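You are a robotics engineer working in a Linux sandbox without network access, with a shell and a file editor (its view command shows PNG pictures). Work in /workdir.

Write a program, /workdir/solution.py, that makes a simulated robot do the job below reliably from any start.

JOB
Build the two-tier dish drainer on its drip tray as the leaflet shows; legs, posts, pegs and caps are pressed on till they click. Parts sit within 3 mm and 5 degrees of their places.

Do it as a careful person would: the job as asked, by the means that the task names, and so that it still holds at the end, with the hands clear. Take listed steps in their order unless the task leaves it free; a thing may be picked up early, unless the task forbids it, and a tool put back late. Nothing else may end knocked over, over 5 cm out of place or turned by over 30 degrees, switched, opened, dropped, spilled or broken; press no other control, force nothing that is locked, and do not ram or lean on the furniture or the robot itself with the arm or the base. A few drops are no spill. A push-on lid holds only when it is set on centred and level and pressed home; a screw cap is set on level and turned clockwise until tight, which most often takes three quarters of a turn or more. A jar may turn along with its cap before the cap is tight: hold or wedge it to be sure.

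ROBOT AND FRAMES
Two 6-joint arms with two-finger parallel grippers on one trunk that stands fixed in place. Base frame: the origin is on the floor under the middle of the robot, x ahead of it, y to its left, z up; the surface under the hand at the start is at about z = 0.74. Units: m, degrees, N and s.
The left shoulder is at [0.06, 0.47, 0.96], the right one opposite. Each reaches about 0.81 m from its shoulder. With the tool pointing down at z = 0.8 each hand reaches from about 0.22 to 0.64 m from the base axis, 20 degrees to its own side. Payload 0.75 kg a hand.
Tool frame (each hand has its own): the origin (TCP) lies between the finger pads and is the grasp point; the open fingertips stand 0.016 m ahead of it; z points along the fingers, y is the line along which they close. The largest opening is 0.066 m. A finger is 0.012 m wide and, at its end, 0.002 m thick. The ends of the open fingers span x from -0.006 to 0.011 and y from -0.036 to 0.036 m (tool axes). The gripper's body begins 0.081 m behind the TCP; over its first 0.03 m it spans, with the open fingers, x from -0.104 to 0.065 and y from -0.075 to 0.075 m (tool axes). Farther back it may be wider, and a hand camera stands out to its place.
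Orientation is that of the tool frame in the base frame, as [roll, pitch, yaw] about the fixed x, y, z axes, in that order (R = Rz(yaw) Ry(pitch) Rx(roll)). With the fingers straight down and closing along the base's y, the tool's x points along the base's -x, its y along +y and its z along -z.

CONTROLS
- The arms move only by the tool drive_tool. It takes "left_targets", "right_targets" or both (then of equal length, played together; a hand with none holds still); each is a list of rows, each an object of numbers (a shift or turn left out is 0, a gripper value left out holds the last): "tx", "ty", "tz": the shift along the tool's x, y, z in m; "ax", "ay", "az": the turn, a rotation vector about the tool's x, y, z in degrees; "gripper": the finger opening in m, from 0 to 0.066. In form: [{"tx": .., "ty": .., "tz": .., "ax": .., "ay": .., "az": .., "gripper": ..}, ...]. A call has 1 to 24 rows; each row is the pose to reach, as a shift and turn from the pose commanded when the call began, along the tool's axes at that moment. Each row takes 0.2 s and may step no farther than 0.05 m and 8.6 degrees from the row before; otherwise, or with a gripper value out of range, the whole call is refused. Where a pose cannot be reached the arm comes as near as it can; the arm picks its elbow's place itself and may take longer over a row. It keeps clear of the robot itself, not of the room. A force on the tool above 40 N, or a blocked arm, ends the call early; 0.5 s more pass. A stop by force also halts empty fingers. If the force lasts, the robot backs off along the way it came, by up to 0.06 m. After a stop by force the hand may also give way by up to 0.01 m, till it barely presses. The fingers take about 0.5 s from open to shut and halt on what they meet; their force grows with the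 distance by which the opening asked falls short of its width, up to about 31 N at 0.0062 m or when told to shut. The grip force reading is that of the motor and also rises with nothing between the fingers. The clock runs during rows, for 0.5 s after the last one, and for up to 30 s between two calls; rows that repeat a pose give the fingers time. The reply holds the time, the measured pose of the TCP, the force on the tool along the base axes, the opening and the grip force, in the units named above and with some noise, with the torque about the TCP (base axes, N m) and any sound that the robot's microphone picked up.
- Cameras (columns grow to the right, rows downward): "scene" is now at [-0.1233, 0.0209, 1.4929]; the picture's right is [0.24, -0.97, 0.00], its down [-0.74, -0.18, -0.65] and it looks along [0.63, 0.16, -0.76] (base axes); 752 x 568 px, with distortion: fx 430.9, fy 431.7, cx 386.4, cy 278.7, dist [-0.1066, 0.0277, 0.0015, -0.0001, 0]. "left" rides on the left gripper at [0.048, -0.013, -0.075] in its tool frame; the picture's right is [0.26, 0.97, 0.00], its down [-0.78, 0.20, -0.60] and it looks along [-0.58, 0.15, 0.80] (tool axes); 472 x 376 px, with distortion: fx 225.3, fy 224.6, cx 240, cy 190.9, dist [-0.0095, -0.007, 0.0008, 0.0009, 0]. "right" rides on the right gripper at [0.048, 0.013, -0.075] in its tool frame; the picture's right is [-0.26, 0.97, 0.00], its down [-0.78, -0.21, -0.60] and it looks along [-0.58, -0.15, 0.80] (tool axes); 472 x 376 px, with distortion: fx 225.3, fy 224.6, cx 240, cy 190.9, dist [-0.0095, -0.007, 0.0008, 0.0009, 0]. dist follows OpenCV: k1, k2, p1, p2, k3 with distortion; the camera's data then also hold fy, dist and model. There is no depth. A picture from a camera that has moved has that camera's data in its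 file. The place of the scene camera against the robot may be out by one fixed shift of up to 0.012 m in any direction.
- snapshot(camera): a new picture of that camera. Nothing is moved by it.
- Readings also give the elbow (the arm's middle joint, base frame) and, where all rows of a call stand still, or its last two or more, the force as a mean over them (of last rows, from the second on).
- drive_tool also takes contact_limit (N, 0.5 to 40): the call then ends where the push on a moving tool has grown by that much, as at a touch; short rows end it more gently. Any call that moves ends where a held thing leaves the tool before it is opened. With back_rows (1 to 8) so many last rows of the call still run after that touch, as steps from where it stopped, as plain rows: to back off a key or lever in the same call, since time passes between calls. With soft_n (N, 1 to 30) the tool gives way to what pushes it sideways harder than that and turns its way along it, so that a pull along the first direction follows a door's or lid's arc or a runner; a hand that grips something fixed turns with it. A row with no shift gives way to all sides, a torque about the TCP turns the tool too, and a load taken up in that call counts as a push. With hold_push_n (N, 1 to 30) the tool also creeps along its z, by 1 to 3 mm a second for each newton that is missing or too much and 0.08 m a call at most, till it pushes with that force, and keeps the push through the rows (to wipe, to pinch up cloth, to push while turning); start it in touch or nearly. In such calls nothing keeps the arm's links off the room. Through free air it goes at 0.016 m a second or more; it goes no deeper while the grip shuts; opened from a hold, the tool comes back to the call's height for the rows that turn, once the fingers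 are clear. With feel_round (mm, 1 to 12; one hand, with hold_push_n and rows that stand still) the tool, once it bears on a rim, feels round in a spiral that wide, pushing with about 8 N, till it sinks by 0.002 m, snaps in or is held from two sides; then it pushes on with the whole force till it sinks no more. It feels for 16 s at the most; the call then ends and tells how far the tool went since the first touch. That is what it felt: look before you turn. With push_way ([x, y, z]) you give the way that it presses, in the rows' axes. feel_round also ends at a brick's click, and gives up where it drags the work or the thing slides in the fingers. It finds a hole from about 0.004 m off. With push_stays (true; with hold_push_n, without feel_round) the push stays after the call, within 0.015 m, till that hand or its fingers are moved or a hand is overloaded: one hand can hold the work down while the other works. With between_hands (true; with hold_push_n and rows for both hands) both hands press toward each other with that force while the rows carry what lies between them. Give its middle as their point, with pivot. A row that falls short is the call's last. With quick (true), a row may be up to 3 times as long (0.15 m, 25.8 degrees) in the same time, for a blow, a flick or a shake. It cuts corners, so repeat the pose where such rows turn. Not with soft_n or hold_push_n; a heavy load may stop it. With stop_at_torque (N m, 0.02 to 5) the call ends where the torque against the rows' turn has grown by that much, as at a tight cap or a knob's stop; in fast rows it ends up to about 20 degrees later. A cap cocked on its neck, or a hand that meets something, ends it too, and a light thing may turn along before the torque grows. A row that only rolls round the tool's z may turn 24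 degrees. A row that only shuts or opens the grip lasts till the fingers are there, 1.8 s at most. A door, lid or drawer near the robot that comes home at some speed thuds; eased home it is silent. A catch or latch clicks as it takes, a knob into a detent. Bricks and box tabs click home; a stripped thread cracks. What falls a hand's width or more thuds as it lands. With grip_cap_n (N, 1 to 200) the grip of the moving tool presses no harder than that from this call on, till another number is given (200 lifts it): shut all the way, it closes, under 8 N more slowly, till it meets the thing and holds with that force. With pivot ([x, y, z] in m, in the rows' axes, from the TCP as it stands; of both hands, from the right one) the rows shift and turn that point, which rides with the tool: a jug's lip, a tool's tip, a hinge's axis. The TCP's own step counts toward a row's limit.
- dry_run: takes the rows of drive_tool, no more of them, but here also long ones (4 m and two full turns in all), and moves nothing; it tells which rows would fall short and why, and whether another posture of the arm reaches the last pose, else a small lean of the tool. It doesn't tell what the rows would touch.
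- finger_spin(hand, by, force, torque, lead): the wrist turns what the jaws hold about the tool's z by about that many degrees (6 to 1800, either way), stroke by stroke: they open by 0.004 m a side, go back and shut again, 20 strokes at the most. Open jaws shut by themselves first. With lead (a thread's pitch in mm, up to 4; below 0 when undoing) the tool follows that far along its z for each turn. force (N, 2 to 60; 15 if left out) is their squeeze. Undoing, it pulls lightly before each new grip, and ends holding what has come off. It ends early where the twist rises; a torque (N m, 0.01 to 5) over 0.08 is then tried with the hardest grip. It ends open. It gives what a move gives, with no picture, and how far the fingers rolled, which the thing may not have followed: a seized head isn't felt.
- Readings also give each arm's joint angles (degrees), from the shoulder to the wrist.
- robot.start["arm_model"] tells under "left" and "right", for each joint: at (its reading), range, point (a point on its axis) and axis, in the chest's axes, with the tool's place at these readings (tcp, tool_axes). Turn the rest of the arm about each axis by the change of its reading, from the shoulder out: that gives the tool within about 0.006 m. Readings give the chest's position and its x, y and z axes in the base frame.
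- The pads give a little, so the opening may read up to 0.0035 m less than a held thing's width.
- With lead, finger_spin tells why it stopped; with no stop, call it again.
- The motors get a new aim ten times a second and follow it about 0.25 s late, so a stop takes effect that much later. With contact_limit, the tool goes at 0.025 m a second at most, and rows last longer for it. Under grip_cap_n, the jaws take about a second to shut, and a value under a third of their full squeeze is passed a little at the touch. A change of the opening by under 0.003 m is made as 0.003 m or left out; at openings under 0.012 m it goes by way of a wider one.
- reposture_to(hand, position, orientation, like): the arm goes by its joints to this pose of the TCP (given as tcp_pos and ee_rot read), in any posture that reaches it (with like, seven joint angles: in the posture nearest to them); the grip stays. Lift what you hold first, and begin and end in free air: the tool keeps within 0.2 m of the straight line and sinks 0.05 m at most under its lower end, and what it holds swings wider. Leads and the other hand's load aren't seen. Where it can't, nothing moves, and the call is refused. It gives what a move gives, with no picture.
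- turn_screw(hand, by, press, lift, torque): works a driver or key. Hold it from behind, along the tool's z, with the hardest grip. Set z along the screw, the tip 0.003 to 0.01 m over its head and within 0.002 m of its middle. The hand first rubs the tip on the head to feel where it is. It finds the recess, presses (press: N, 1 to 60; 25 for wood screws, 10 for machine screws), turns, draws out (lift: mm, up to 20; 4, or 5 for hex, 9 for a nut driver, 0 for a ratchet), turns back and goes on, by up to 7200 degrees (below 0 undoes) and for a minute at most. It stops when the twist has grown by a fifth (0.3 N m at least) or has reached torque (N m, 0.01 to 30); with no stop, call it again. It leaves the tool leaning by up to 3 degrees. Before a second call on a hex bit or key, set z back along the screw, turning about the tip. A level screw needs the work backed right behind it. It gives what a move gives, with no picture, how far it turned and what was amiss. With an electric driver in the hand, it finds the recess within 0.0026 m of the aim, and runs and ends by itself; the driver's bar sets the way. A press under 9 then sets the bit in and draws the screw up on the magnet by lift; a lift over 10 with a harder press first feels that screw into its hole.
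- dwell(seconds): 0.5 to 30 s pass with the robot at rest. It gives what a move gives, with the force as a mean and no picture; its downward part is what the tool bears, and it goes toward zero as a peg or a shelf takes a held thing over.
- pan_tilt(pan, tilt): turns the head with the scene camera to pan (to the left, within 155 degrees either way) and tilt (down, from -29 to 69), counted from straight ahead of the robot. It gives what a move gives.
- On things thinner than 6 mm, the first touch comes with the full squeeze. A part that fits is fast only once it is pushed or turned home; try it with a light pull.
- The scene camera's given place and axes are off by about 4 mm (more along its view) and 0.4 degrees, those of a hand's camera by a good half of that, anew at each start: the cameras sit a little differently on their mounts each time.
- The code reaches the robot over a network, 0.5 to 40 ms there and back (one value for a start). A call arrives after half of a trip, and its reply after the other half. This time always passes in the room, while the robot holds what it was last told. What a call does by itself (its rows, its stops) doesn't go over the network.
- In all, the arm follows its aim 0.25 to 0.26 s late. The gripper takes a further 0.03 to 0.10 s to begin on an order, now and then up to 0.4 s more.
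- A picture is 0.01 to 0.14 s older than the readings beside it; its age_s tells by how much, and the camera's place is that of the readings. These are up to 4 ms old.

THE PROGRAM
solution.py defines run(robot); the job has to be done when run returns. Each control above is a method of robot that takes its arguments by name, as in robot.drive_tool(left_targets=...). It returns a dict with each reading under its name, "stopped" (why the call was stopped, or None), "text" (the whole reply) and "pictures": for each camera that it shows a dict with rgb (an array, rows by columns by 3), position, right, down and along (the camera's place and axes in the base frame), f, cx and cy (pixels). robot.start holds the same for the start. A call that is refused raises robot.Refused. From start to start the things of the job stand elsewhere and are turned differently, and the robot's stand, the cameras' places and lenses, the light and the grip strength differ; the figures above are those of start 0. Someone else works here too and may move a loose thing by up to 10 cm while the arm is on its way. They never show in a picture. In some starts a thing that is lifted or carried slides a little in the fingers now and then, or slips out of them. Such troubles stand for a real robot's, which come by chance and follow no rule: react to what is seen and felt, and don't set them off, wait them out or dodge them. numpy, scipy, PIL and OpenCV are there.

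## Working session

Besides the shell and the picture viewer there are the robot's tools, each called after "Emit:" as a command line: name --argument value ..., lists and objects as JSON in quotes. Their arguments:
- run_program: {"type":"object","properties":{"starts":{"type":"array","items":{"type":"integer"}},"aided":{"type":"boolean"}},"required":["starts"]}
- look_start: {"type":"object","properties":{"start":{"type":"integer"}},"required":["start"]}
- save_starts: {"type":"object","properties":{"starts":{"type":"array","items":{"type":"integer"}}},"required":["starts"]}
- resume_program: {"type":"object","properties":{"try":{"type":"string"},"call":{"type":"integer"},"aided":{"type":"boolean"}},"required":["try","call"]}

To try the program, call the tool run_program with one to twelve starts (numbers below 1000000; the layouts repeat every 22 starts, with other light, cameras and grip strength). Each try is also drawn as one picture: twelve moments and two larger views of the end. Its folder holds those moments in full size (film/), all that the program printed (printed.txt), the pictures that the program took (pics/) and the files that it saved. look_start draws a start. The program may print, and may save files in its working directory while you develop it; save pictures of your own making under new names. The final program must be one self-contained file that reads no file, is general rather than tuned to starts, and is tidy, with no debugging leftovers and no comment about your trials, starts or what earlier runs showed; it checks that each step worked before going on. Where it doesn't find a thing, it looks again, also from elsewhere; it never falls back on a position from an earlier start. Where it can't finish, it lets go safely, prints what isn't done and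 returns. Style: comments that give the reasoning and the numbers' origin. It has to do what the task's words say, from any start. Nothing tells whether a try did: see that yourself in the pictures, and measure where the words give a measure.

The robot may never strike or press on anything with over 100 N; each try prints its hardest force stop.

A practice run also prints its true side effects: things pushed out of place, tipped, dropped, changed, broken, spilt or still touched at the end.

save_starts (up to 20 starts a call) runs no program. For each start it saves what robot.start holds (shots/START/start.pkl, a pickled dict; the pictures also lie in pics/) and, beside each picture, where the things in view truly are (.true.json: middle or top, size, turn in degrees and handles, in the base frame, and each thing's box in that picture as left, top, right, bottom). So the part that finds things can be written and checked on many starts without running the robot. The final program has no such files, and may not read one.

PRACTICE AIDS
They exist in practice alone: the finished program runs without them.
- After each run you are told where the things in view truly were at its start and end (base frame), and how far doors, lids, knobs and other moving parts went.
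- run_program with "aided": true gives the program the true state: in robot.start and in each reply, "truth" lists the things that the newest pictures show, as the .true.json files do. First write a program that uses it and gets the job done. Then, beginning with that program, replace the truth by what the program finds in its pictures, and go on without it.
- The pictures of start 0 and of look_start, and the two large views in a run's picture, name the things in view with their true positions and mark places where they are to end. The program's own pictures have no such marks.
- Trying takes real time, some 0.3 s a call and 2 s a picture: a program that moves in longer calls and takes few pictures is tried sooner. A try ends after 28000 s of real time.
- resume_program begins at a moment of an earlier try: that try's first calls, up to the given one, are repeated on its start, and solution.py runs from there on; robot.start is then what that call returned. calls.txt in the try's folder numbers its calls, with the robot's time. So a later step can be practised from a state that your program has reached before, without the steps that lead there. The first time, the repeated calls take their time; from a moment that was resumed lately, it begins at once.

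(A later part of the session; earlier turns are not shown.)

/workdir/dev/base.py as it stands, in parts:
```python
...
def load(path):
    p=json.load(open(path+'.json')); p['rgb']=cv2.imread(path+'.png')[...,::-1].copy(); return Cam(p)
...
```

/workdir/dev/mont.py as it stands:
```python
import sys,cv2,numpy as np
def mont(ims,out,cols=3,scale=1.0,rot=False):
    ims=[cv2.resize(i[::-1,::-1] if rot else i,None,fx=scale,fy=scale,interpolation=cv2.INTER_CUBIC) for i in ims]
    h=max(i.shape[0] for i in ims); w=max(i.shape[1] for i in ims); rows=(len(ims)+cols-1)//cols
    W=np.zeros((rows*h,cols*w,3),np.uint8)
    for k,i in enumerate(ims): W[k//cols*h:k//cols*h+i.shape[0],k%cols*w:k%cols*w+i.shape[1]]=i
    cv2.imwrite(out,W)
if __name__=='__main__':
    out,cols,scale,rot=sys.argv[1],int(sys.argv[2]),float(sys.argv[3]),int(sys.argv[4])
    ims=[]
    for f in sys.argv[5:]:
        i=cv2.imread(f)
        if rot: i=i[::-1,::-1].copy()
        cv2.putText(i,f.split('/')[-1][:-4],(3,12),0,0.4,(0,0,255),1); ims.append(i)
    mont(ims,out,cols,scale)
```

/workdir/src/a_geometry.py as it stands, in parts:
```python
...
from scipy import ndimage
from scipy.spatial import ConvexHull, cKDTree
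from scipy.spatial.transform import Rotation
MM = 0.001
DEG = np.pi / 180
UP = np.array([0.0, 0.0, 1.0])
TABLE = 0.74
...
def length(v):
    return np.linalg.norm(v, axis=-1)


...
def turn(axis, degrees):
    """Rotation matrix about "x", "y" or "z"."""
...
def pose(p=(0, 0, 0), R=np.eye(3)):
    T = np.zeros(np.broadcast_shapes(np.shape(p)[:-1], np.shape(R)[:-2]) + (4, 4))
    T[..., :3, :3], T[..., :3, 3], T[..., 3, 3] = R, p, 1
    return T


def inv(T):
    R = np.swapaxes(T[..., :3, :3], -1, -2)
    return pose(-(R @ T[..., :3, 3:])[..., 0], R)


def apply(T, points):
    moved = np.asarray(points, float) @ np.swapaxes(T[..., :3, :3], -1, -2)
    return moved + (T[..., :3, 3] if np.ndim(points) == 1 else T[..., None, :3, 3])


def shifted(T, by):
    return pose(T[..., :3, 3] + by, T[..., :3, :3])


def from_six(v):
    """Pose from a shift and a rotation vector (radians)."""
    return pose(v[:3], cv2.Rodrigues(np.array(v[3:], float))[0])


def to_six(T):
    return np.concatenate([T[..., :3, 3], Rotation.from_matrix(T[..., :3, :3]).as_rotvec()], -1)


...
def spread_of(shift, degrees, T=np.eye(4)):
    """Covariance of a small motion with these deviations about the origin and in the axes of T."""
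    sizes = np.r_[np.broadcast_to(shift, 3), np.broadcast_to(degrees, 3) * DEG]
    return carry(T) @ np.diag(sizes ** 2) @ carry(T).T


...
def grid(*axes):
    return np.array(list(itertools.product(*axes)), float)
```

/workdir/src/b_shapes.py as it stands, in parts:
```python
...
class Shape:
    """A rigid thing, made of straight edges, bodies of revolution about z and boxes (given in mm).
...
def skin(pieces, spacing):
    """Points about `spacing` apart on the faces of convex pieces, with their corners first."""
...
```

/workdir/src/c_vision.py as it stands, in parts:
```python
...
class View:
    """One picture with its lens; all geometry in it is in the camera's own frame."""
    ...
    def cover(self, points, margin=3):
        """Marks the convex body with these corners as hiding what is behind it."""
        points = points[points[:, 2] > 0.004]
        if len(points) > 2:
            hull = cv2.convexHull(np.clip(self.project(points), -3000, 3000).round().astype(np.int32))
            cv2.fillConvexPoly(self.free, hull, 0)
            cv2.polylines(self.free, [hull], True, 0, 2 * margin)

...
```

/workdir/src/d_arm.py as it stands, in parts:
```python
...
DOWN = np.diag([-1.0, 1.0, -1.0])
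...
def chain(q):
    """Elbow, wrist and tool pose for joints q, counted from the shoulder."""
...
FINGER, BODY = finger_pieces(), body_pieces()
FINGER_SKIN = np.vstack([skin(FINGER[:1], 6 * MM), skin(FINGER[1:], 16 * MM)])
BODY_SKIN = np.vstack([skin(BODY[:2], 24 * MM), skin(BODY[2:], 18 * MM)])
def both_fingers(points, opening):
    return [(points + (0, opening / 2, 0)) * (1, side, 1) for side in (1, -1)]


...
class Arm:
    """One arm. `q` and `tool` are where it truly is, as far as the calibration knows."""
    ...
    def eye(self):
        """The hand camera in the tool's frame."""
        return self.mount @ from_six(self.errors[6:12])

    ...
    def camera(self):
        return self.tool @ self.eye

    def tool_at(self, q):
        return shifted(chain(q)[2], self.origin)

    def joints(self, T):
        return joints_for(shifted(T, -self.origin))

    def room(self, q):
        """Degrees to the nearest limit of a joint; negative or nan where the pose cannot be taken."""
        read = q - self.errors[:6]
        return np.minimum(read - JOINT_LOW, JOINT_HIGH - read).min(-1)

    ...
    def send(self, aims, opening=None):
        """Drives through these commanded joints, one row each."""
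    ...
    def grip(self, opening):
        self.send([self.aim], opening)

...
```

```bash
cd /workdir; cat src/d_arm.py; cat dev/lib.py; cat solution.py
```

```text
# ---------------------------------------------------------------- the arms
# Joints in degrees: waist, shoulder, elbow, forearm roll, wrist pitch, wrist roll. The left arm's
# waist and rolls read mirrored; here both arms count alike. Lengths and ranges are arm_model's.

UPPER_ARM, FOREARM, HAND = np.array([0.06, 0.0, 0.3]), 0.3, 0.1997
JOINT_LOW = np.array([-110, -60, 8, -168, 17, -168])   # the wrist is singular when straight
JOINT_HIGH = np.array([110, 69.5, 160, 168, 108, 168])  # bent further, the gripper nears the forearm
STIFFNESS = np.array([43, 190, 230, 78, 110, 10]) * DEG   # N m per degree, from pressing on the table
DOWN = np.diag([-1.0, 1.0, -1.0])
WIDE = 0.066


def chain(q):
    """Elbow, wrist and tool pose for joints q, counted from the shoulder."""
    upper = turn("z", q[..., 0]) @ turn("y", q[..., 1])
    fore = upper @ turn("y", q[..., 2] - 90)
    R = fore @ turn("x", q[..., 3]) @ turn("y", q[..., 4]) @ turn("x", q[..., 5]) @ turn("y", 90)
    elbow = upper @ UPPER_ARM
    wrist = elbow + FOREARM * fore[..., 0]
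    return elbow, wrist, pose(wrist + HAND * R[..., 2], R)


def joints_for(T):
    """Joints (elbow up, wrist pitch positive) for tool poses counted from the shoulder; nan if too far."""
    wrist = T[..., :3, 3] - HAND * T[..., :3, 2]
    far, upper = length(wrist), length(UPPER_ARM)
    rise = np.arcsin(wrist[..., 2] / far) / DEG
    with np.errstate(invalid="ignore"):
        a = np.arccos((upper ** 2 + far ** 2 - FOREARM ** 2) / (2 * upper * far)) / DEG
        b = np.arccos((FOREARM ** 2 + far ** 2 - upper ** 2) / (2 * FOREARM * far)) / DEG
    shoulder = np.arctan2(UPPER_ARM[2], UPPER_ARM[0]) / DEG - rise - a
    M = turn("y", rise - b) @ turn("z", -heading(wrist)) @ T[..., :3, :3] @ turn("y", -90)
    return np.stack([heading(wrist), shoulder, 90 - shoulder - rise + b,
                     np.arctan2(M[..., 1, 0], -M[..., 2, 0]) / DEG, np.arccos(np.clip(M[..., 0, 0], -1, 1)) / DEG,
                     np.arctan2(M[..., 0, 1], M[..., 0, 2]) / DEG], -1)


def jacobian(q):
    """Shift of the TCP and turn of the tool (base axes, columns) per radian of each joint."""
    here, moved = chain(q)[2], chain(q + 1e-3 * np.eye(6))[2]
    return np.c_[moved[:, :3, 3] - here[:3, 3],
                 Rotation.from_matrix(moved[:, :3, :3] @ here[:3, :3].T).as_rotvec()].T / (1e-3 * DEG)


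def gravity_load(q):
    """Rough torque (N m) of the arm's weight on each joint: 9, 5 and 9 N at elbow, wrist and gripper."""
    elbow, wrist, tool = chain(q + 1e-3 * np.vstack([np.zeros(6), np.eye(6)]))
    energy = 9 * elbow[:, 2] + 14 * wrist[:, 2] + 9 * 0.08 * tool[:, 2, 2]
    return (energy[0] - energy[1:]) / (1e-3 * DEG)


def finger_pieces():
    """One finger as convex pieces (tool axes, y from its pad), fitted to its outline in pictures."""
    wedge = [(10.4, 0, 15.3), (0, 0, 16.8), (10.4, 2.2, 15.3), (0, 2.2, 16.8), (-22, 21.5, -36), (15.6, 22.3, -21),
             (14, 5, -37), (-27, 7.7, -60)]
    knuckle = [(20 + 9 * x, y, -49.7 + 9 * z) for x, z, _ in level(np.arange(0, 360, 30)) for y in (7.5, 26.1)]
    root = [(24, 7.5, -52), (24, 27, -52), (28, 7.5, -80), (28, 27, -80), (-27, 8, -60), (-27, 8, -80),
            (-27, 27, -80), (-22, 27, -45), (14, 5, -37)]
    return [np.array(piece) * MM for piece in (wedge, knuckle, root)]


def body_pieces():
    """The gripper's rail, its motor and wrist, the hand camera, and the box on its bracket opposite."""
    rail = np.vstack([grid((-35, 35), (-45, 45), (-81, -100)), grid((-20, 20), (-75, 75), (-81, -100))])
    box = [(x, y, z) for x, z in ((-102, -96), (-63, -113), (-112, -117), (-73, -135)) for y in (-21, 21)]
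    return [np.array(piece) * MM for piece in (
        rail, grid((-35, 25), (-32, 32), (-100, -225)), grid((43, 65), (-24, 24), (-73, -97)), box)]


FINGER, BODY = finger_pieces(), body_pieces()
FINGER_SKIN = np.vstack([skin(FINGER[:1], 6 * MM), skin(FINGER[1:], 16 * MM)])
BODY_SKIN = np.vstack([skin(BODY[:2], 24 * MM), skin(BODY[2:], 18 * MM)])


def both_fingers(points, opening):
    return [(points + (0, opening / 2, 0)) * (1, side, 1) for side in (1, -1)]


class Trouble(Exception):
    """A step did not go as planned; the work is looked over and planned anew."""


class Arm:
    """One arm. `q` and `tool` are where it truly is, as far as the calibration knows."""

    def __init__(self, robot, name):
        self.robot, self.name = robot, name
        self.side = 1 if name == "left" else -1
        self.mirror = np.array([-self.side, 1, 1, -self.side, 1, -self.side])
        self.shoulder = np.array([0.06, 0.47 * self.side, 0.96])
        # What the calibration finds: joint offsets, the camera's place on the hand, the shoulder's shift.
        self.errors = np.zeros(15)
        self.take_in(robot.start)
        self.mount = inv(shifted(chain(self.reading)[2], self.shoulder)) @ View(robot.start["pictures"][name]).pose
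        self.aim = None      # the commanded joints; unknown at first and after a stop
        self.load = None     # the part in the fingers
        # A joint comes to rest at aim + a + b load - way (c + d |load|), in degrees; learnt while moving.
        self.lag = np.array([[0, 0, 0.3, 0], [0, 0.14, 0.2, 0.06], [0, 0.14, 0.3, 0.05],
                             [0, 0.2, 0.15, 0], [0, 0.3, 0.15, 0], [0, 0, 0.15, 0]])
        self.lag_spread = np.tile(np.diag([0.1, 0.04, 0.1, 0.03]) ** 2, (6, 1, 1))

    def take_in(self, reply):
        self.reply = reply
        self.opening, self.force = reply[self.name + "_opening"], np.array(reply[self.name + "_contact_force"])
        # The joints read to 0.1 degrees only; the pose, read to 0.1 mm, refines them.
        q = np.delete(reply[self.name + "_joint angles"], 2) * self.mirror
        R = Rotation.from_euler("xyz", reply[self.name + "_ee_rot"], degrees=True).as_matrix()
        T = chain(q)[2]
        off = np.r_[reply[self.name + "_tcp_pos"] - self.shoulder - T[:3, 3],
                    Rotation.from_matrix(R @ T[:3, :3].T).as_rotvec()]
        weight = np.repeat([1 / (0.15 * MM), 1 / (0.05 * DEG)], 3)
        slope = weight[:, None] * jacobian(q) * DEG
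        self.reading = q + np.linalg.solve(slope.T @ slope + np.eye(6) / 0.1 ** 2, slope.T @ (weight * off))

    @property
    def q(self):
        return self.reading + self.errors[:6]

    @property
    def origin(self):
        return self.shoulder + self.errors[12:]

    @property
    def tool(self):
        return self.tool_at(self.q)

    @property
    def eye(self):
        """The hand camera in the tool's frame."""
        return self.mount @ from_six(self.errors[6:12])

    @property
    def camera(self):
        return self.tool @ self.eye

    def tool_at(self, q):
        return shifted(chain(q)[2], self.origin)

    def joints(self, T):
        return joints_for(shifted(T, -self.origin))

    def room(self, q):
        """Degrees to the nearest limit of a joint; negative or nan where the pose cannot be taken."""
        read = q - self.errors[:6]
        return np.minimum(read - JOINT_LOW, JOINT_HIGH - read).min(-1)

    def lag_terms(self, q, way):
        load = gravity_load(q)
        return np.c_[np.ones(6), load, -way, -way * np.abs(load)]

    def send(self, aims, opening=None):
        """Drives through these commanded joints, one row each."""
        for first in range(0, len(aims), 24):
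            batch = np.array(aims[first:first + 24])
            steps = to_six(inv(chain(self.aim)[2]) @ chain(batch)[2]) / np.repeat([1, DEG], 3)
            rows = [dict(zip(("tx", "ty", "tz", "ax", "ay", "az"), map(float, step))) for step in steps]
            if opening is not None:
                rows = [dict(row, gripper=float(opening)) for row in rows]
            self.take_in(self.robot.drive_tool(**{self.name + "_targets": rows}))
            self.aim = batch[-1]
            if self.reply["stopped"] or "out of reach" in self.reply["text"]:
                self.aim = None
                raise Trouble(f"the {self.name} arm stopped: {self.reply['stopped'] or 'out of reach'}")

    def follow(self, waypoints, opening=None, pace=1.0, push=None):
        """Goes through these true joints, at this share of the top speed.

        Each joint is aimed beyond its goal by its sag and friction. push: a force (base axes)
        that the tool is to exert at the last waypoint; the joints' springs are wound up for it.
        """
        start = at = self.reading
        aims, way = [], np.zeros(6)
        for goal in np.array(waypoints) - self.errors[:6]:
            way = np.clip((goal - at) / 0.12, -1, 1)
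            aims.append(goal - (self.lag_terms(goal, way) * self.lag).sum(1))
            at = goal
        if push is not None:
            aims[-1] = aims[-1] + jacobian(at)[:3].T @ push / STIFFNESS
        rows = [self.aim]
        for aim in aims:
            fine = chain(np.linspace(rows[-1], aim, 21))[2]
            steps = to_six(inv(fine[:-1]) @ fine[1:])
            # A row may be 0.05 m and 8.6 degrees long.
            count = 20 * max(length(steps[:, :3]).max() / 0.048, length(steps[:, 3:]).max() / (8.3 * DEG)) / pace
            rows += list(np.linspace(rows[-1], aim, int(count) + 2)[1:])
        self.send(rows[1:], opening)
        if push is None:
            self.learn(way, np.abs(self.reading - start))

    def learn(self, way, moved):
        """A Kalman step on the lag of those joints that slid up to their rest in free air."""
        terms = self.lag_terms(self.reading, way)
        for j in np.nonzero((np.abs(way) == 1) & (moved > 0.15))[0]:
            self.lag_spread[j, 0, 0] += 0.03 ** 2
            gain = self.lag_spread[j] @ terms[j]
            miss = self.reading[j] - self.aim[j] - terms[j] @ self.lag[j]
            variance = terms[j] @ gain + (0.1 if j < 3 else 0.3) ** 2
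            if miss ** 2 < 12 * variance:
                self.lag[j] += gain * miss / variance
                self.lag_spread[j] -= np.outer(gain, gain) / variance

    def slide(self, T, opening=None, pace=0.25, push=None):
        """Takes the tool straight to pose T."""
        count = int(length(T[:3, 3] - self.tool[:3, 3]) / 0.02) + 1
        waypoints = self.joints(between(self.tool, T, np.arange(1, count + 1) / count))
        if not (self.room(waypoints) > -4).all():
            raise Trouble(f"the {self.name} arm cannot go straight on")
        self.follow(waypoints, opening, pace, push)

    def settle(self, T, within=0.8 * MM, point=(0, 0, 0)):
        """Corrects until this point of the tool is that near to its place; heights count half."""
        for _ in range(4):
            off = apply(T, point) - apply(self.tool, point)
            if length(off * (1, 1, 0.5)) < within and length(to_six(inv(T) @ self.tool)[3:]) < 0.6 * DEG:
                return
            self.slide(T)

    def grip(self, opening):
        self.send([self.aim], opening)

    def reset_aim(self):
        """Rows count from the commanded pose, which no reading tells; an absolute move makes it known."""
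        aim = self.reading - (self.lag_terms(self.reading, np.zeros(6)) * self.lag).sum(1)
        T = shifted(chain(aim)[2], self.shoulder)
        self.take_in(self.robot.reposture_to(
            hand=self.name, position=T[:3, 3].tolist(), like=np.insert(aim * self.mirror, 2, 0).tolist(),
            orientation=Rotation.from_matrix(T[:3, :3]).as_euler("xyz", degrees=True).tolist()))
        self.aim = aim
import glob,pickle,json,sys,time
for _f in sorted(glob.glob('/workdir/src/*.py')): exec(compile(open(_f).read(),_f,'exec'))
from mont import mont
np.set_printoptions(suppress=True,linewidth=170,precision=2)
def draw(v,T,parts,im=None,col=(0,0,255),s=2,blockers=()):
    if im is None: im=cv2.resize(v.rgb[...,::-1],None,fx=s,fy=s,interpolation=cv2.INTER_CUBIC)
    P=v.visible(T,parts,blockers,2.5)[:,:3]
    for u in v.project(apply(T,P)): 
        x,y=np.round((u+.5)*s-.5).astype(int); im[y:y+1+(s>2),x:x+1+(s>2)]=col
    return im
import sys,os,io,contextlib
sys.path.insert(0,'/workdir/dev')
from base import *
def run(robot):
  with contextlib.redirect_stdout(io.StringIO()):
    b=Bot(robot)
    park=lambda h: jmove(b,h,[0.2,0.66*SIDE[h],1.05],rz(55*SIDE[h])@DOWN)
    for h in SIDE: park(h)
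    c=b.snap('scene'); tr=b.log[-1]['truth']
    hsv=cv2.cvtColor(c.rgb,cv2.COLOR_RGB2HSV); m=((hsv[...,0]>17)&(hsv[...,0]<32)&(hsv[...,1]>175)).astype(np.uint8)
    n,lab,st,ce=cv2.connectedComponentsWithStats(m)
    pegs=[p for p,s in zip(c.onz(ce[1:],.75),st[1:]) if 60<s[4]<400 and p[1]<.3 and p[0]<.72]
    get=lambda n:[np.array(t['centre']) for t in tr if t['name']==n]
    near=lambda h,L:min(L,key=lambda p:np.hypot(p[0]-.06,p[1]-.47*SIDE[h]))
    jobs=[('left','plate',get('plate tier')[0],.2),('left','plate',get('plate tier')[0]+[0,-.07,0],.15),('left','leg',near('left',get('short leg')),.125),('left','post',near('left',get('long post')),.2),
          ('right','glass',get('glass tier')[0],.16),('right','cap',near('right',get('corner cap')),.125),('right','cup',get('cutlery cup')[0],.2),('right','peg',near('right',pegs),.14)]
    for k,(h,tag,p,d) in enumerate(jobs):
        if k==4: park('left')
        for tilt,spin,lean in ((0,0,0),(0,80,0),(25,0,70),(35,0,0),(25,0,-70),(0,-80,0),(20,180,-25)):
            if tag in('post','cup') and tilt==0: tilt=45; lean=spin*.6; spin=0
            R=toolR(h,p,tilt,spin,lean); t,_=camT(h); x=p-R@(t+d*np.array([-.2,.05*SIDE[h],.98]))
            s=ik(h,x,R)
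            if s is None or s[0][1]>68 or s[0][4]<17 or s[0][4]>120 or abs(s[0][5])>170 or abs(s[0][3])>170: continue
            if x[2]<.9 and np.linalg.norm(x-b.pose(h)[0])>.12:
                p0,R0=b.pose(h); jmove(b,h,np.r_[p0[:2],max(p0[2],.92)],R0); jmove(b,h,np.r_[x[:2],.92],R)
            jmove(b,h,x,R); b.snap(h,tag)
    b.snap('scene'); b.save()
  print(len(b.log))
```

```bash
cd /workdir; cat dev/t10.py; cat dev/t6.py; cat dev/mont.py; cat tools_truth.py; python3 -c "
import json
d=json.load(open('shots/4/pics/000_scene.true.json'))
print(json.dumps(d)[:2500])"
```

```text
from lib import *
from scipy.optimize import least_squares
import os
def readpose(r,h): return pose(r[h+'_tcp_pos'],Rotation.from_euler('xyz',r[h+'_ee_rot'],degrees=True).as_matrix())
class R: pass
M={'left':pose(np.array([47.8,-12.6,-74.7])*MM,from_six(np.r_[0,0,0,np.array([-31.14,-23.98,72.43])*DEG])[:3,:3]),'right':pose(np.array([47.8,12.6,-74.3])*MM,from_six(np.r_[0,0,0,np.array([-25.68,-33.38,100.8])*DEG])[:3,:3])}
for s in (0,1,4,8):
    L=pickle.load(open(f'../runs/006_start{s}/log.pkl','rb')); r=R(); r.start=pickle.load(open(f'../shots/{s}/start.pkl','rb'))
    t=[t for t in [l for l in L if l['cam']=='scene'][0]['truth'] if t['name']=='drip tray'][0]; W=pose(t['centre'][:2]+[.74],turn('z',t['yaw']))
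    for h in ('left','right'):
        a=Arm(r,h); obs=[]; fn=f'/tmp/obs{s}{h}.pkl'
        if os.path.exists(fn): obs=pickle.load(open(fn,'rb'))
        else:
          for l in L:
            if l['cam']!=h: continue
            a.take_in(l['read']); v=View(l['pic'])
            for P in FINGER:
                for f in both_fingers(P,a.opening): v.cover(apply(inv(M[h]),f),7)
            f=v.fit([(SHAPES['tray'],np.eye(4))],inv(v.pose)@W,spread_of(.006,2.2,inv(W)@a.tool))
            if f.share>.6 and f.count>150: obs.append((a.reading,a.joints(v.pose@inv(M[h])),f.pose,f.known))
          pickle.dump(obs,open(fn,'wb'))
        out=[]
        for name,mix in (('tcp',0),('cam',1),('mean',.5)):
          for grav in (0,1):
            def res(x,raw=False):
                o=[]
                for q0,q1,T,K in obs:
                    q=q0+(q1-q0)*mix; q=q+x[:6]+gravity_load(q)*x[15:21]*grav
                    C=shifted(chain(q)[2],a.shoulder+x[12:15]*MM)@M[h]@from_six(x[6:12]*np.repeat([MM,DEG],3))
                    e=to_six(inv(C)@W@inv(T)); S=carry(T)@np.linalg.inv(K)@carry(T).T*.3+spread_of(.4*MM,.1)
                    o.append(e/np.repeat([MM,DEG],3) if raw else np.linalg.solve(np.linalg.cholesky(S),e))
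                return np.array(o) if raw else np.r_[np.ravel(o),x/np.r_[2,1,1,3,2,2,2,2,2,.3,.3,.3,4,4,2,[.1]*6]]
            z=least_squares(res,np.zeros(21)); e=res(z.x,True); out.append('%s%d %.0f (%.2f %.2f)'%(name,grav,2*z.cost,e[:,:3].std(),e[:,3:].std()))
        print(s,h,len(obs),' | '.join(out)); print('   ',z.x)
from models2 import *
np.seterr(all='ignore')
leg=lambda d:Shape(rounds=[(0,0,[(d['so'],3),(d['so'],0),(d['r'],0),(d['r'],d['h'])]+spigot(d['sr'],d['h'],d['L'],d['ch']))])
post=lambda d:Shape(rounds=[(0,0,[(0,0),(d['r'],0),(d['r'],d['h'])]+spigot(d['sr'],d['h'],d['L'],d['ch']))])
cap=lambda d:Shape(rounds=[(0,0,[(0,0),(d['r0'],0),(d['r'],d['h1']),(d['r2'],17),(d['r3'],19.3),(d['r4'],d['L']-.4),(0,d['L'])])])
cup=lambda d:Shape(rounds=[(0,0,[(0,0),(d['r0'],0),(d['r'],d['L']),(d['ri'],d['L']),(d['ri']-1,d['L']-20)])])
peg=lambda d:Shape(rounds=[(0,0,[(d['so'],3),(d['so'],0),(d['r'],0),(d['r1'],12),(d['r2'],35),(d['r3'],d['L']-5),(d['r4'],d['L']-1.5),(0,d['L'])])])
L=pickle.load(open('../runs/009_start4/log.pkl','rb')); tr=L[0]['truth']
L5=pickle.load(open('../runs/005_start0/log.pkl','rb')); tr5=L5[-1]['truth']
def lying(c,yaw,r,half,dip=0): 
    R=turn('z',yaw)@turn('y',90+dip); return pose(np.r_[c[:2],.74+r]-R[:,2]*half,R)
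def go(tag,make,D,poses,free,LL=L,ms=.5):
    items=[]; S=[(make(D),np.eye(4))]
    for l in LL:
        if l['tag']!=tag: continue
        v=mkview(l)
        for Ws in poses:
            fs=[]
            for W in Ws:
                T=inv(v.pose)@W
                if np.linalg.norm(T[:3,3])>.27: continue
                sp=spread_of(T,(inv(W)@v.tool)[:3,3],.005,2)+np.diag([.002**2]*3+[.03**2]*3)*(9 if tag=='peg' else 1)
                fs.append((v.fit(S,T,sp),sp,T))
            if fs:
                f,sp,T=max(fs,key=lambda a:a[0].share)
                if f.share>ms and f.count>35: items.append([v,f.pose,sp,T])
    print(tag,len(items))
    for k in range(2): D=bundle(make,D,items,free,quiet=k==0,spacing=2.)
    out=[]
    for v,T,_,_ in items[:6]:
        im=draw(v,T,[(make(D),np.eye(4))],s=3); u=(v.project(apply(T,[0,0,D['L']/2000]))*3).astype(int); im=np.pad(im,((400,400),(400,400),(0,0)))
        r=190 if tag in('cup','post','peg') else 110
        out.append(cv2.resize(im[u[1]+400-r:u[1]+400+r,u[0]+400-r:u[0]+400+r],(300,300),interpolation=cv2.INTER_AREA if r>150 else cv2.INTER_CUBIC))
    return out+[np.zeros((300,300,3),np.uint8)]*(6-len(out))
T=lambda n,tr=tr:[t for t in tr if t['name']==n]
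ims=go('leg',leg,dict(so=6.2,r=10.5,h=30,sr=5.7,L=42,ch=.8),[[lying(t['centre'],t['yaw']+k,.0105,.021) for k in(0,180)] for t in T('short leg')],['so','r','h','sr','ch'])
up=lambda n:[[pose(t['centre'][:2]+[t['foot_top_z'][0]])] for t in T(n)]
ims+=go('post',post,dict(r=10.5,h=95,sr=5.7,L=107,ch=.8),up('long post'),['r','h','sr','ch'])
ims+=go('cap',cap,dict(r0=12,r=12,h1=13,r2=10.5,r3=7.5,r4=4,L=21),up('corner cap'),['r0','h1','r2','r3','r4','L'])
ims+=go('cup',cup,dict(r0=23.5,r=27.4,ri=25,L=85),up('cutlery cup'),['r0','r','ri'])
c=View(L[0]['pic']); hsv=cv2.cvtColor(c.rgb,cv2.COLOR_RGB2HSV); m=((hsv[...,0]>17)&(hsv[...,0]<32)&(hsv[...,1]>175)).astype(np.uint8)
n,lab,st,ce=cv2.connectedComponentsWithStats(m); P=[]
for i in range(1,n):
    if 60<st[i,4]<400:
        p=c.on_level(np.argwhere(lab==i)[:,::-1],.75); m0=p.mean(0); y=heading(np.linalg.svd(p-m0,full_matrices=False)[2][0])
        if m0[0]<.72 and m0[1]<.3: print(m0,y); P.append([lying(m0,y+k,.0095,.03,3.5) for k in (0,180)])
ims+=go('peg',peg,dict(so=4.8,r=11,r1=10.6,r2=8.8,r3=6.5,r4=4.5,L=66),P,['so','r','r1','r2','r3','r4','L'],ms=.3)
mont(ims,'/tmp/m.png',6)
import sys,cv2,numpy as np
def mont(ims,out,cols=3,scale=1.0,rot=False):
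    ims=[cv2.resize(i[::-1,::-1] if rot else i,None,fx=scale,fy=scale,interpolation=cv2.INTER_CUBIC) for i in ims]
    h=max(i.shape[0] for i in ims); w=max(i.shape[1] for i in ims); rows=(len(ims)+cols-1)//cols
    W=np.zeros((rows*h,cols*w,3),np.uint8)
    for k,i in enumerate(ims): W[k//cols*h:k//cols*h+i.shape[0],k%cols*w:k%cols*w+i.shape[1]]=i
    cv2.imwrite(out,W)
if __name__=='__main__':
    out,cols,scale,rot=sys.argv[1],int(sys.argv[2]),float(sys.argv[3]),int(sys.argv[4])
    ims=[]
    for f in sys.argv[5:]:
        i=cv2.imread(f)
        if rot: i=i[::-1,::-1].copy()
        cv2.putText(i,f.split('/')[-1][:-4],(3,12),0,0.4,(0,0,255),1); ims.append(i)
    mont(ims,out,cols,scale)
import json,sys
import numpy as np
from PIL import Image,ImageDraw
W=Image.new('RGB',(1600,1680),'white'); D=ImageDraw.Draw(W)
col={'corner cap':'teal','short leg':'black','long post':'blue','drip tray':'gray','plate tier':'blue','glass tier':'orange','cutlery cup':'green'}
names=set()
for s in range(22):
    seen={}
    for c in ('scene','left','right'):
        for t in json.load(open(f'shots/{s}/pics/000_{c}.true.json'))['things']:
            seen[(t['name'],tuple(t['centre']))]=t; names.add(t['name'])
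    ox,oy=(s%4)*400+200,(s//4)*280+270
    P=lambda x,y:(ox-y*270,oy-x*270)
    D.text((ox-190,oy-260),str(s),fill='red')
    for y in(.47,-.47):
        c=P(.06,y);D.ellipse([c[0]-5,c[1]-5,c[0]+5,c[1]+5],outline='red')
    for k,t in seen.items():
        a=np.radians(t['yaw']);sx,sy=t['size'][:2]
        if t['tilt']>45: sx=t['size'][2]
        pts=[P(t['centre'][0]+np.cos(a)*u*sx/2-np.sin(a)*v*sy/2,t['centre'][1]+np.sin(a)*u*sx/2+np.cos(a)*v*sy/2) for u,v in((1,1),(1,-1),(-1,-1),(-1,1))]
        D.polygon(pts,outline=col.get(t['name'],'red'))
    print(s,[(t['name'],t['centre'][:2],t['yaw']) for t in seen.values() if t['name'] in('drip tray','plate tier','glass tier','cutlery cup')],len(seen), set(t['tilt'] for t in seen.values() if t['name']=='short leg'),set(t['tilt'] for t in seen.values() if t['name']=='corner cap'))
W.save('/tmp/lay.png');print(names)
{"time_s": 0.0, "things": [{"name": "drip tray", "centre": [0.491, 0.034, 0.751], "size": [0.33, 0.172, 0.022], "yaw": -91.0, "tilt": 0, "foot_top_z": [0.74, 0.762], "box": [329, 201, 469, 271]}, {"name": "cutlery cup", "centre": [0.52, -0.505, 0.783], "size": [0.055, 0.054, 0.085], "yaw": -85.0, "tilt": 0, "foot_top_z": [0.74, 0.825], "box": [604, 219, 643, 258]}, {"name": "plate tier", "centre": [0.349, 0.346, 0.761], "size": [0.246, 0.156, 0.042], "yaw": -89.0, "tilt": 0, "foot_top_z": [0.74, 0.782], "box": [200, 233, 320, 304]}, {"name": "glass tier", "centre": [0.44, -0.302, 0.761], "size": [0.246, 0.156, 0.042], "yaw": -90.0, "tilt": 0, "foot_top_z": [0.74, 0.782], "box": [487, 229, 599, 300]}, {"name": "short leg", "centre": [0.332, 0.162, 0.75], "size": [0.021, 0.021, 0.042], "yaw": 52.0, "tilt": 90, "foot_top_z": [0.74, 0.761], "box": [329, 274, 346, 290]}, {"name": "long post", "centre": [0.495, 0.428, 0.801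], "size": [0.021, 0.021, 0.107], "yaw": -59.0, "tilt": 0, "foot_top_z": [0.748, 0.855], "box": [233, 188, 253, 223]}, {"name": "corner cap", "centre": [0.637, -0.041, 0.751], "size": [0.024, 0.024, 0.021], "yaw": 50.0, "tilt": 0, "foot_top_z": [0.74, 0.761], "box": [429, 197, 438, 201]}, {"name": "short leg", "centre": [0.264, 0.112, 0.75], "size": [0.021, 0.021, 0.042], "yaw": -101.0, "tilt": 90, "foot_top_z": [0.74, 0.761], "box": [345, 306, 366, 319]}, {"name": "long post", "centre": [0.525, 0.379, 0.801], "size": [0.021, 0.021, 0.107], "yaw": -59.0, "tilt": 0, "foot_top_z": [0.748, 0.855], "box": [256, 180, 275, 216]}, {"name": "corner cap", "centre": [0.309, 0.036, 0.751], "size": [0.024, 0.024, 0.021], "yaw": -60.0, "tilt": 0, "foot_top_z": [0.74, 0.761], "box": [387, 292, 398, 304]}, {"name": "short leg", "centre": [0.354, -0.15, 0.75], "size": [0.021, 0.021, 0.042], "yaw": 174.0, "tilt": 90, "foot_top_z": [0.74, 0.761], "box": [471, 280, 482, 299]}, {"name": "long post", "centre": [0.555, 0.329, 0.801], "size": [0.021, 0.021, 0.107], "yaw": -59.0, "tilt": 0, "foot_top_z": [0.748, 0.855], "box": [280, 180, 296, 209]}, {"name": "corner cap", "centre": [0.368, -0.029, 0.751], "size": [0.024, 0.024, 0.021], "yaw": -168.0, "tilt": 0, "foot_top_z": [0.74, 0.761], "box": [418, 272, 429, 284]}, {"name": "short leg", "centre": [0.295, -0.075, 0.75], "size": [0.021, 0.021, 0.042], "yaw": 16.0, "tilt": 90, "foot_top_z": [0.74, 0.761], "box": [436, 297, 449, 317]}, {"name": "long post", "centre": [0.585, 0.279, 0.801], "size": [0.021, 0.021, 0.10
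```

View /workdir/start0/pics/000_scene.png

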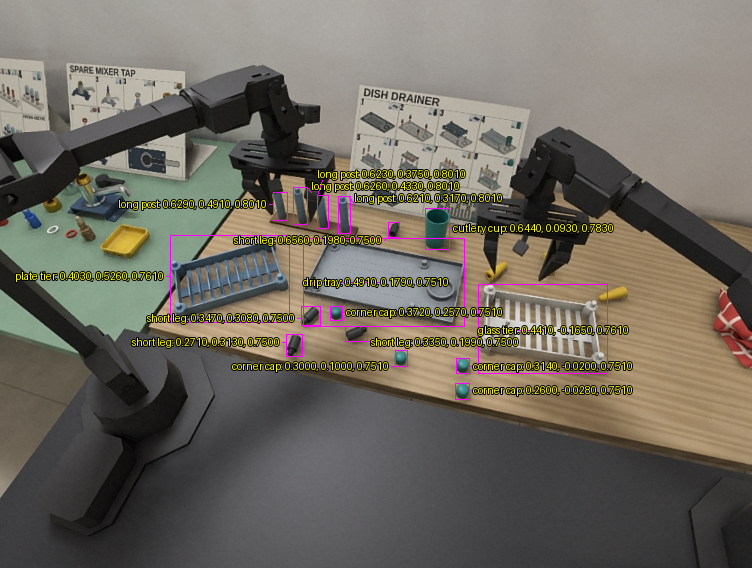

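```bash
cd /workdir; python3 - <<'E'
import json
for s in range(22):
    seen={}
    for c in ('scene','left','right'):
        for t in json.load(open(f'shots/{s}/pics/000_{c}.true.json'))['things']:
            seen[(t['name'],tuple(t['centre']))]=t
    g=lambda n:[t for t in seen.values() if t['name']==n]
    f=lambda n:' '.join('(%.2f,%.2f,%d)'%(t['centre'][0],t['centre'][1],t['yaw']) for t in g(n))
    print(s,'T',f('drip tray'),'P',f('plate tier'),'G',f('glass tier'),'C',f('cutlery cup'),'L',f('short leg'))
E
python3 - <<'E'
import pickle
s=pickle.load(open('/workdir/shots/4/start.pkl','rb'))
print(s.keys()); print({k:v for k,v in s['pictures']['left'].items() if k!='rgb'})
E
grep -n "def snap" -A12 /workdir/dev/base.py; sed -n 1,12p /workdir/runs/009_start4/calls.txt | cut -c1-200
```

```text
0 T (0.49,0.18,-91) P (0.40,0.53,126) G (0.44,-0.17,-87) C (0.64,0.09,125) L (0.66,0.20,177) (0.34,0.20,133) (0.27,0.31,4) (0.35,0.31,-21)
1 T (0.51,-0.03,-92) P (0.41,0.34,22) G (0.58,-0.55,-10) C (0.73,-0.28,9) L (0.31,-0.01,-10) (0.64,0.07,-161) (0.31,0.17,22) (0.51,0.18,-68)
2 T (0.46,0.06,-92) P (0.41,0.41,12) G (0.48,-0.28,-91) C (0.62,-0.18,-49) L (0.62,0.07,6) (0.32,0.25,-43) (0.28,-0.05,-163) (0.29,0.10,44)
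3 T (0.49,-0.03,-90) P (0.44,0.29,-93) G (0.60,-0.54,-1) C (0.66,-0.33,60) L (0.34,0.12,-81) (0.28,0.17,-66) (0.30,-0.02,-161) (0.30,0.28,-175)
4 T (0.49,0.03,-91) P (0.35,0.35,-89) G (0.44,-0.30,-90) C (0.52,-0.51,-85) L (0.33,0.16,52) (0.26,0.11,-101) (0.35,-0.15,174) (0.29,-0.07,16)
5 T (0.49,-0.03,-94) P (0.41,0.30,-85) G (0.46,-0.37,-77) C (0.63,-0.33,170) L (0.58,0.23,-122) (0.30,-0.20,-62) (0.28,-0.10,-76) (0.32,-0.04,138)
6 T (0.48,-0.14,-93) P (0.46,0.17,-90) G (0.48,-0.50,-92) C (0.63,-0.18,112) L (0.31,0.19,-166) (0.33,0.04,142) (0.33,-0.03,178) (0.31,-0.27,167)
7 T (0.49,-0.13,-90) P (0.34,0.24,126) G (0.39,-0.55,-131) C (0.62,-0.48,87) L (0.64,-0.14,-171) (0.37,0.06,108) (0.28,-0.10,84) (0.34,-0.04,26)
8 T (0.51,0.08,-91) P (0.44,0.39,-90) G (0.40,-0.37,117) C (0.58,-0.35,-180) L (0.37,0.02,4) (0.30,0.35,54) (0.29,0.14,94) (0.32,0.25,-51)
9 T (0.49,-0.03,-90) P (0.39,0.34,2) G (0.37,-0.37,-67) C (0.62,-0.38,-43) L (0.62,-0.18,-15) (0.36,0.01,119) (0.28,0.12,-10) (0.44,0.21,114)
10 T (0.50,-0.12,-90) P (0.43,0.23,114) G (0.43,-0.58,87) C (0.74,-0.36,-137) L (0.36,-0.13,29) (0.65,-0.19,-169) (0.30,-0.10,88) (0.32,-0.32,-53)
11 T (0.49,-0.12,-89) P (0.43,0.19,-90) G (0.39,-0.53,-103) C (0.69,-0.47,-45) L (0.63,-0.15,47) (0.65,0.06,38) (0.32,0.14,17) (0.28,0.03,6)
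12 T (0.54,-0.13,-90) P (0.50,0.19,-90) G (0.50,-0.58,-46) C (0.65,-0.36,-133) L (0.34,0.04,163) (0.41,-0.08,-124) (0.38,0.16,-148) (0.38,-0.19,-102)
13 T (0.49,-0.08,-90) P (0.38,0.24,-104) G (0.38,-0.39,177) C (0.65,-0.41,-113) L (0.34,-0.03,-71) (0.63,-0.03,68) (0.31,-0.10,122) (0.31,-0.17,13)
14 T (0.52,-0.10,-94) P (0.44,0.23,-94) G (0.36,-0.44,133) C (0.58,-0.62,-32) L (0.33,-0.02,40) (0.30,-0.19,-98) (0.32,0.04,60) (0.30,-0.09,107)
15 T (0.49,-0.03,-90) P (0.46,0.28,-95) G (0.44,-0.35,-90) C (0.63,-0.54,-147) L (0.61,-0.05,-109) (0.31,0.20,-78) (0.32,0.34,-88) (0.34,0.01,-66)
16 T (0.54,-0.12,-91) P (0.51,0.24,-94) G (0.44,-0.47,132) C (0.77,-0.51,-134) L (0.34,0.21,-97) (0.33,-0.12,107) (0.37,0.05,-6) (0.41,-0.12,-35)
17 T (0.49,0.08,-90) P (0.37,0.38,179) G (0.43,-0.34,93) C (0.63,-0.07,1) L (0.36,0.15,126) (0.36,-0.14,13) (0.38,0.06,88) (0.34,0.21,-31)
18 T (0.50,-0.11,-91) P (0.42,0.20,-90) G (0.39,-0.51,19) C (0.66,-0.59,95) L (0.36,-0.12,-104) (0.36,0.01,-52) (0.28,0.02,-155) (0.28,-0.21,155)
19 T (0.47,-0.12,-91) P (0.44,0.19,-90) G (0.40,-0.47,145) C (0.74,-0.57,55) L (0.28,-0.00,57) (0.33,-0.26,80) (0.31,0.14,44) (0.33,0.02,117)
20 T (0.49,0.02,-90) P (0.44,0.35,-90) G (0.46,-0.40,-89) C (0.65,-0.30,-43) L (0.30,-0.12,34) (0.30,-0.03,145) (0.29,0.20,94) (0.38,-0.07,82)
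21 T (0.49,-0.03,-90) P (0.46,0.28,-94) G (0.41,-0.38,-94) C (0.63,-0.37,-4) L (0.31,-0.09,128) (0.31,0.09,119) (0.29,-0.15,-124) (0.35,-0.02,-9)
dict_keys(['stopped', 'text', 'time', 'left_tcp_pos', 'left_ee_rot', 'left_contact_force', 'left_wrist_torque', 'left_opening', 'left_finger_force', 'left_joint angles', 'left_elbow', 'right_tcp_pos', 'right_ee_rot', 'right_contact_force', 'right_wrist_torque', 'right_opening', 'right_finger_force', 'right_joint angles', 'right_elbow', 'chest position', 'chest axes', 'head pan, tilt', 'pictures', 'arm_model'])
{'position': array([0.273 , 0.1401, 1.1123]), 'right': array([-0.2528,  0.9673,  0.0196]), 'down': array([0.7841, 0.1931, 0.5899]), 'along': array([ 0.5668,  0.1645, -0.8073]), 'f': 225.3, 'cx': 240.0, 'cy': 190.9, 'fy': 224.6, 'dist': array([-0.0095, -0.007 ,  0.0008,  0.0009,  0.    ]), 'model': 'radial', 'age_s': 0.046}
80:    def snap(s,c,tag=''):
81-        r=s.r.snapshot(camera=c); p=r['pictures'][c]
82-        s.log.append(dict(tag=tag,cam=c,pic=p,truth=r.get('truth'),read={k:v for k,v in s.last.items() if k not in('pictures','truth')}))
83-        return Cam(p)
84-    def save(s): pickle.dump(s.log,open('log.pkl','wb'))
85-def toolR(h,target,tilt,spin=0,lean=0):
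86-    s=SIDE[h]; hd=np.degrees(np.arctan2(target[1]-0.47*s,target[0]-0.06))
87-    return rz(hd+lean)@ry(-tilt)@DOWN@rz(spin)
88-def viewpose(h,target,R,pt=(0.012,0,0.04)):
89-    return np.array(target)-R@np.array(pt)
90-def jmove(b,h,p,R,grip=None):
91-    s=ik(h,p,R)
92-    if s is None: print('unreachable',p); return False
1 4.0 s drive_tool
2 8.9 s drive_tool
3 8.9 s snapshot
4 9.7 s drive_tool
5 12.4 s drive_tool
6 13.2 s drive_tool
7 13.2 s snapshot
8 15.7 s drive_tool
9 15.7 s snapshot
10 20.2 s drive_tool
11 20.2 s snapshot
12 25.0 s drive_tool
```

```bash
cd /workdir; python3 - <<'E'
import re
p='src/d_arm.py'; s=open(p).read()
s=s.replace('''        self.mount = inv(shifted(chain(self.reading)[2], self.shoulder)) @ View(robot.start["pictures"][name]).pose
''','''        self.mount = from_six(np.array(CAMERA_MOUNT[name]) * np.repeat([MM, DEG], 3))
''')
s=s.replace('''WIDE = 0.066
''','''WIDE = 0.066
# The hand cameras on their tools as the pictures' data give them: shift (mm), rotation vector (degrees).
CAMERA_MOUNT = {"left": (47.8, -12.6, -74.7, -31.14, -23.98, 72.43), "right": (47.8, 12.6, -74.3, -25.68, -33.38, 100.8)}
''')
s=s.replace('''    def grip(self, opening):
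        self.send([self.aim], opening)
''','''    def grip(self, opening):
        self.send([self.aim], opening)

    def look(self):
        """A picture of the hand camera, at its calibrated place and with the fingers masked."""
        view = View(self.robot.snapshot(camera=self.name)["pictures"][self.name])
        view.pose = self.camera
        for piece in FINGER:
            for finger in both_fingers(piece, self.opening):
                view.cover(apply(inv(self.eye), finger), 5)
        return view
''')
open(p,'w').write(s)
E
cat > src/e_calibration.py <<'E'
# ---------------------------------------------------------------- calibration

class Calibration:
    """A Kalman filter on all that the readings get wrong, fed with pictures of the tray.

    The tray is large, rigid and within reach of both arms, so it serves as the target that ties
    both hand cameras and the scene camera together. The deviations are those the robot's
    description gives; most of the hands' 2 to 6 degrees are constant offsets of the joints.
    """

    def __init__(self, arms):
        arm = np.r_[2, 1, 1, 3, 2, 2, [2.5 * MM] * 3, [0.3 * DEG] * 3, 6 * MM, 5 * MM, 3 * MM]
        head = np.r_[4 * MM, 4 * MM, 6 * MM, [0.4 * DEG] * 3, [6 * MM] * 3]
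        self.sizes = np.r_[arm, arm, head, 0.03, 0.03, 5]
        self.values, self.spread = np.zeros(len(self.sizes)), np.diag(self.sizes ** 2)
        arms[0].errors, arms[1].errors, self.head, self.place = np.split(self.values, [15, 30, 39])

    @property
    def tray(self):
        return pose((*self.place[:2], TABLE), turn("z", self.place[2]))

    def loosen_tray(self, shift, degrees):
        self.spread[-3:, -3:] += np.diag([shift, shift, degrees]) ** 2

    def scene_camera(self, given):
        return shifted(given @ from_six(self.head[:6]), self.head[6:])

    def slope(self, function):
        """A pose that depends on the unknowns, and how it moves (in its own axes) with each of them."""
        T, moved = function(), []
        for i, size in enumerate(self.sizes):
            self.values[i] += 1e-3 * size
            moved.append(function())
            self.values[i] -= 1e-3 * size
        return T, to_six(inv(T) @ np.array(moved)).T / (1e-3 * self.sizes)

    def expect(self, camera, play):
        """The tray as `camera()` should see it, its slope, and the covariance of the whole guess."""
        T, slope = self.slope(lambda: inv(camera()) @ self.tray)
        return T, slope, slope @ self.spread @ slope.T + play

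    def play(self, tool):
        """What constant offsets leave unexplained, about the tool and in the tray's axes."""
        return spread_of(0.7 * MM, 0.17, inv(self.tray) @ tool)

    def surprise(self, camera, play, fit, update=False):
        """Chi-square of a fit of the tray against the filter; with `update` the filter takes it in."""
        before = self.values.copy()
        weight = fit.known @ np.linalg.inv(np.eye(6) + play @ fit.known)
        for _ in range(3):
            T, slope = self.slope(lambda: inv(camera()) @ self.tray)
            miss = to_six(inv(T) @ fit.pose) + slope @ (self.values - before)
            trust = weight @ np.linalg.inv(np.eye(6) + slope @ self.spread @ slope.T @ weight)
            gain = self.spread @ slope.T @ trust
            self.values[:] = before + gain @ miss
        if update:
            self.spread = self.spread - gain @ slope @ self.spread
            self.spread = (self.spread + self.spread.T) / 2
        else:
            self.values[:] = before
        return miss @ trust @ miss
E
cat > src/f_world.py <<'E'
# ---------------------------------------------------------------- what is in the way

FAR = 0.045   # distances beyond this are not worked out
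# The robot's own platform and the arms' bases, which the hands come near at the table's front edge.
ROBOT = Shape(boxes=[((-300, -620, 700), (170, 620, 833))],
              rounds=[(60, y, [(0, 833), (90, 833), (90, 990), (0, 990)]) for y in (470, -470)])
SKINS = {kind: skin([shape.corners], 0.025 if "tier" in kind else 0.012) for kind, shape in SHAPES.items()}


class Thing:
    """A part of the kit. While it is held, `pose` is counted from the tool."""

    def __init__(self, kind, T):
        self.kind, self.shape, self.pose = kind, SHAPES[kind], T

    @property
    def middle(self):
        return apply(self.pose, (self.shape.low + self.shape.high) / 2)


def hand_points(opening, coarse):
    """Points on the hand, each with the gap it needs: the tips are placed best, the body least well."""
    fingers = np.vstack(both_fingers(FINGER_SKIN[::4] if coarse else FINGER_SKIN, opening))
    points = np.vstack([fingers, BODY_SKIN])
    return points, np.interp(points[:, 2], (-0.1, 0.0), (10 * MM, 1.5 * MM))


class World:
    """The table, the robot, these things and whatever else stands about (`clutter`)."""

    def __init__(self, things, clutter=None):
        self.things, self.clutter = list(things), clutter

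    def without(self, thing):
        return World([t for t in self.things if t is not thing], self.clutter)

    def plus(self, things):
        return World(self.things + list(things), self.clutter)

    def distance(self, points):
        gap = np.minimum(points[:, 2] - TABLE, FAR)
        if self.clutter is not None:
            gap = np.minimum(gap, self.clutter.distance(points))
        for shape, T in [(ROBOT, np.eye(4))] + [(t.shape, t.pose) for t in self.things]:
            corners = apply(T, grid(*zip(shape.low, shape.high)))
            near = np.arange(len(points))
            for axis in (1, 2, 0):
                along = points[near, axis]
                near = near[(along > corners[:, axis].min() - FAR) & (along < corners[:, axis].max() + FAR)]
            local = apply(inv(T), points[near])
            # Only points nearer to the shape's box than to anything so far can matter.
            matter = np.maximum(shape.low - local, local - shape.high).max(1) < gap[near]
            near, local = near[matter], local[matter]
            for i in range(0, len(near), 4000):
                gap[near[i:i + 4000]] = np.minimum(gap[near[i:i + 4000]], shape.distance(local[i:i + 4000]))
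        return gap

    def gaps(self, T, points):
        """Distances of these points of a frame, for each of its poses."""
        return self.distance(apply(T, points).reshape(-1, 3)).reshape(len(T), len(points))

    def slack(self, arm, q, opening, load=None, coarse=False):
        """For each posture, how much more room hand, forearm and load have than they need."""
        elbow, wrist, tool = chain(q)
        points, need = hand_points(opening, coarse)
        if load is not None:
            points = np.vstack([points, apply(load.pose, SKINS[load.kind])])
            need = np.r_[need, np.zeros(len(points) - len(need))]
        hand = (self.gaps(shifted(tool, arm.origin), points) - need).min(1)
        # The forearm is 0.06 m thick; what matters is its underside.
        forearm = np.linspace(elbow, wrist, 12, axis=1) + arm.origin - 0.02 * UP
        return np.minimum(hand, self.distance(forearm[:, 4:].reshape(-1, 3)).reshape(len(q), -1).min(1) - 0.022)


def cheapest(costs, check, rounds=300):
    """Cheapest way from node 0 to node 1; costs are guesses until `check(i, j)` gives the true ones."""
    costs, checked = costs.copy(), set()
    for _ in range(rounds):
        total, before = dijkstra(np.where(np.isfinite(costs), costs + 1e-9, 0), indices=0, return_predecessors=True)
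        if not np.isfinite(total[1]):
            break
        way = [1]
        while way[0] != 0:
            way.insert(0, before[way[0]])
        for step in zip(way, way[1:]):
            if step not in checked:
                checked.add(step)
                guess, costs[step] = costs[step], check(*step)
                if costs[step] > guess + 1e-9:
                    break
        else:
            return way, total[1]
    return None, np.inf


def route(arm, world, goal, opening, start=None, spare=0.022):
    """Waypoints in joint space to the goal, with room to spare; less near ends that have less."""
    ends = np.array([arm.q if start is None else start, goal])
    tools = arm.tool_at(ends)
    middle = ends.mean(0)
    nodes = [ends] + [arm.joints(shifted(tools, rise * UP)) for rise in (0.04, 0.09, 0.16)]
    for back in (8, 18, 32):   # raising the shoulder lifts the hand; bending the elbow draws it in
        nodes += [np.vstack([ends, middle]) + (0, -back, fold, 0, 0, 0) for fold in (0, 0.8 * back)]
    nodes = np.vstack(nodes + [[(q[0], -10, 100, 0, 70, q[5]) for q in (*ends, middle)]])
    nodes = nodes[(np.arange(len(nodes)) < 2) | (arm.room(nodes) > 0)]
    slack = world.slack(arm, nodes, opening, arm.load, coarse=True)
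    nodes = nodes[(np.arange(len(nodes)) < 2) | (slack > min(spare, slack[:2].min()))]
    levers = np.array([0.6, 0.6, 0.5, 0.33, 0.33, 0.33]) * DEG

    def check(i, j):
        q = np.linspace(nodes[i], nodes[j], int(apart[i, j] / 0.015) + 3)[1:-1]
        away = np.abs((q[:, None] - ends) * levers).max(2)
        wanted = np.minimum(spare, (slack[:2] - 2 * MM + 0.2 * away).min(1))
        return apart[i, j] if (world.slack(arm, q, opening, arm.load, coarse=True) >= wanted).all() else np.inf

    apart = length((nodes[:, None] - nodes) * levers) + 0.03
    way, _ = cheapest(apart, check)
    return None if way is None else nodes[way[1:]]
E
sed -i 's/^from scipy.spatial import ConvexHull/from scipy.sparse.csgraph import dijkstra\nfrom scipy.spatial import ConvexHull/' src/a_geometry.py
cat > dev/t11.py <<'E'
from lib import *
class R: pass
r=R(); r.start=pickle.load(open('../shots/4/start.pkl','rb'))
arms=[Arm(r,'left'),Arm(r,'right')]; cal=Calibration(arms)
print({k:len(v) for k,v in SKINS.items()})
w=World([Thing('tray',pose((.49,.03,TABLE),turn('z',-90))),Thing('glass tier',pose((.49,.06,TABLE+.164),turn('z',-90)))])
a=arms[0]
q0=a.joints(pose((.33,-.03,.8),turn('z',-50)@turn('y',-20)@DOWN)); q1=a.joints(pose((.62,.25,.8),turn('z',-20)@turn('y',-20)@DOWN)); print(q0,q1)
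t=time.time(); print(route(a,w,q1,.03,q0),time.time()-t)
t=time.time(); print(route(a,w,q1,.03),time.time()-t)
t=time.time(); cal.expect(lambda:a.camera,0); print(time.time()-t)
E
cd dev; python3 t11.py
```

```text
{'tray': 1029, 'plate tier': 191, 'glass tier': 191, 'leg': 33, 'post': 81, 'cup': 175, 'peg': 31, 'cap': 19}
[-63.2   41.9   79.33   7.06  39.47 -17.89] [-21.63  47.84  67.68   0.8   44.49  -2.1 ]
None 0.5294680595397949
None 0.18070435523986816
0.004575014114379883
```

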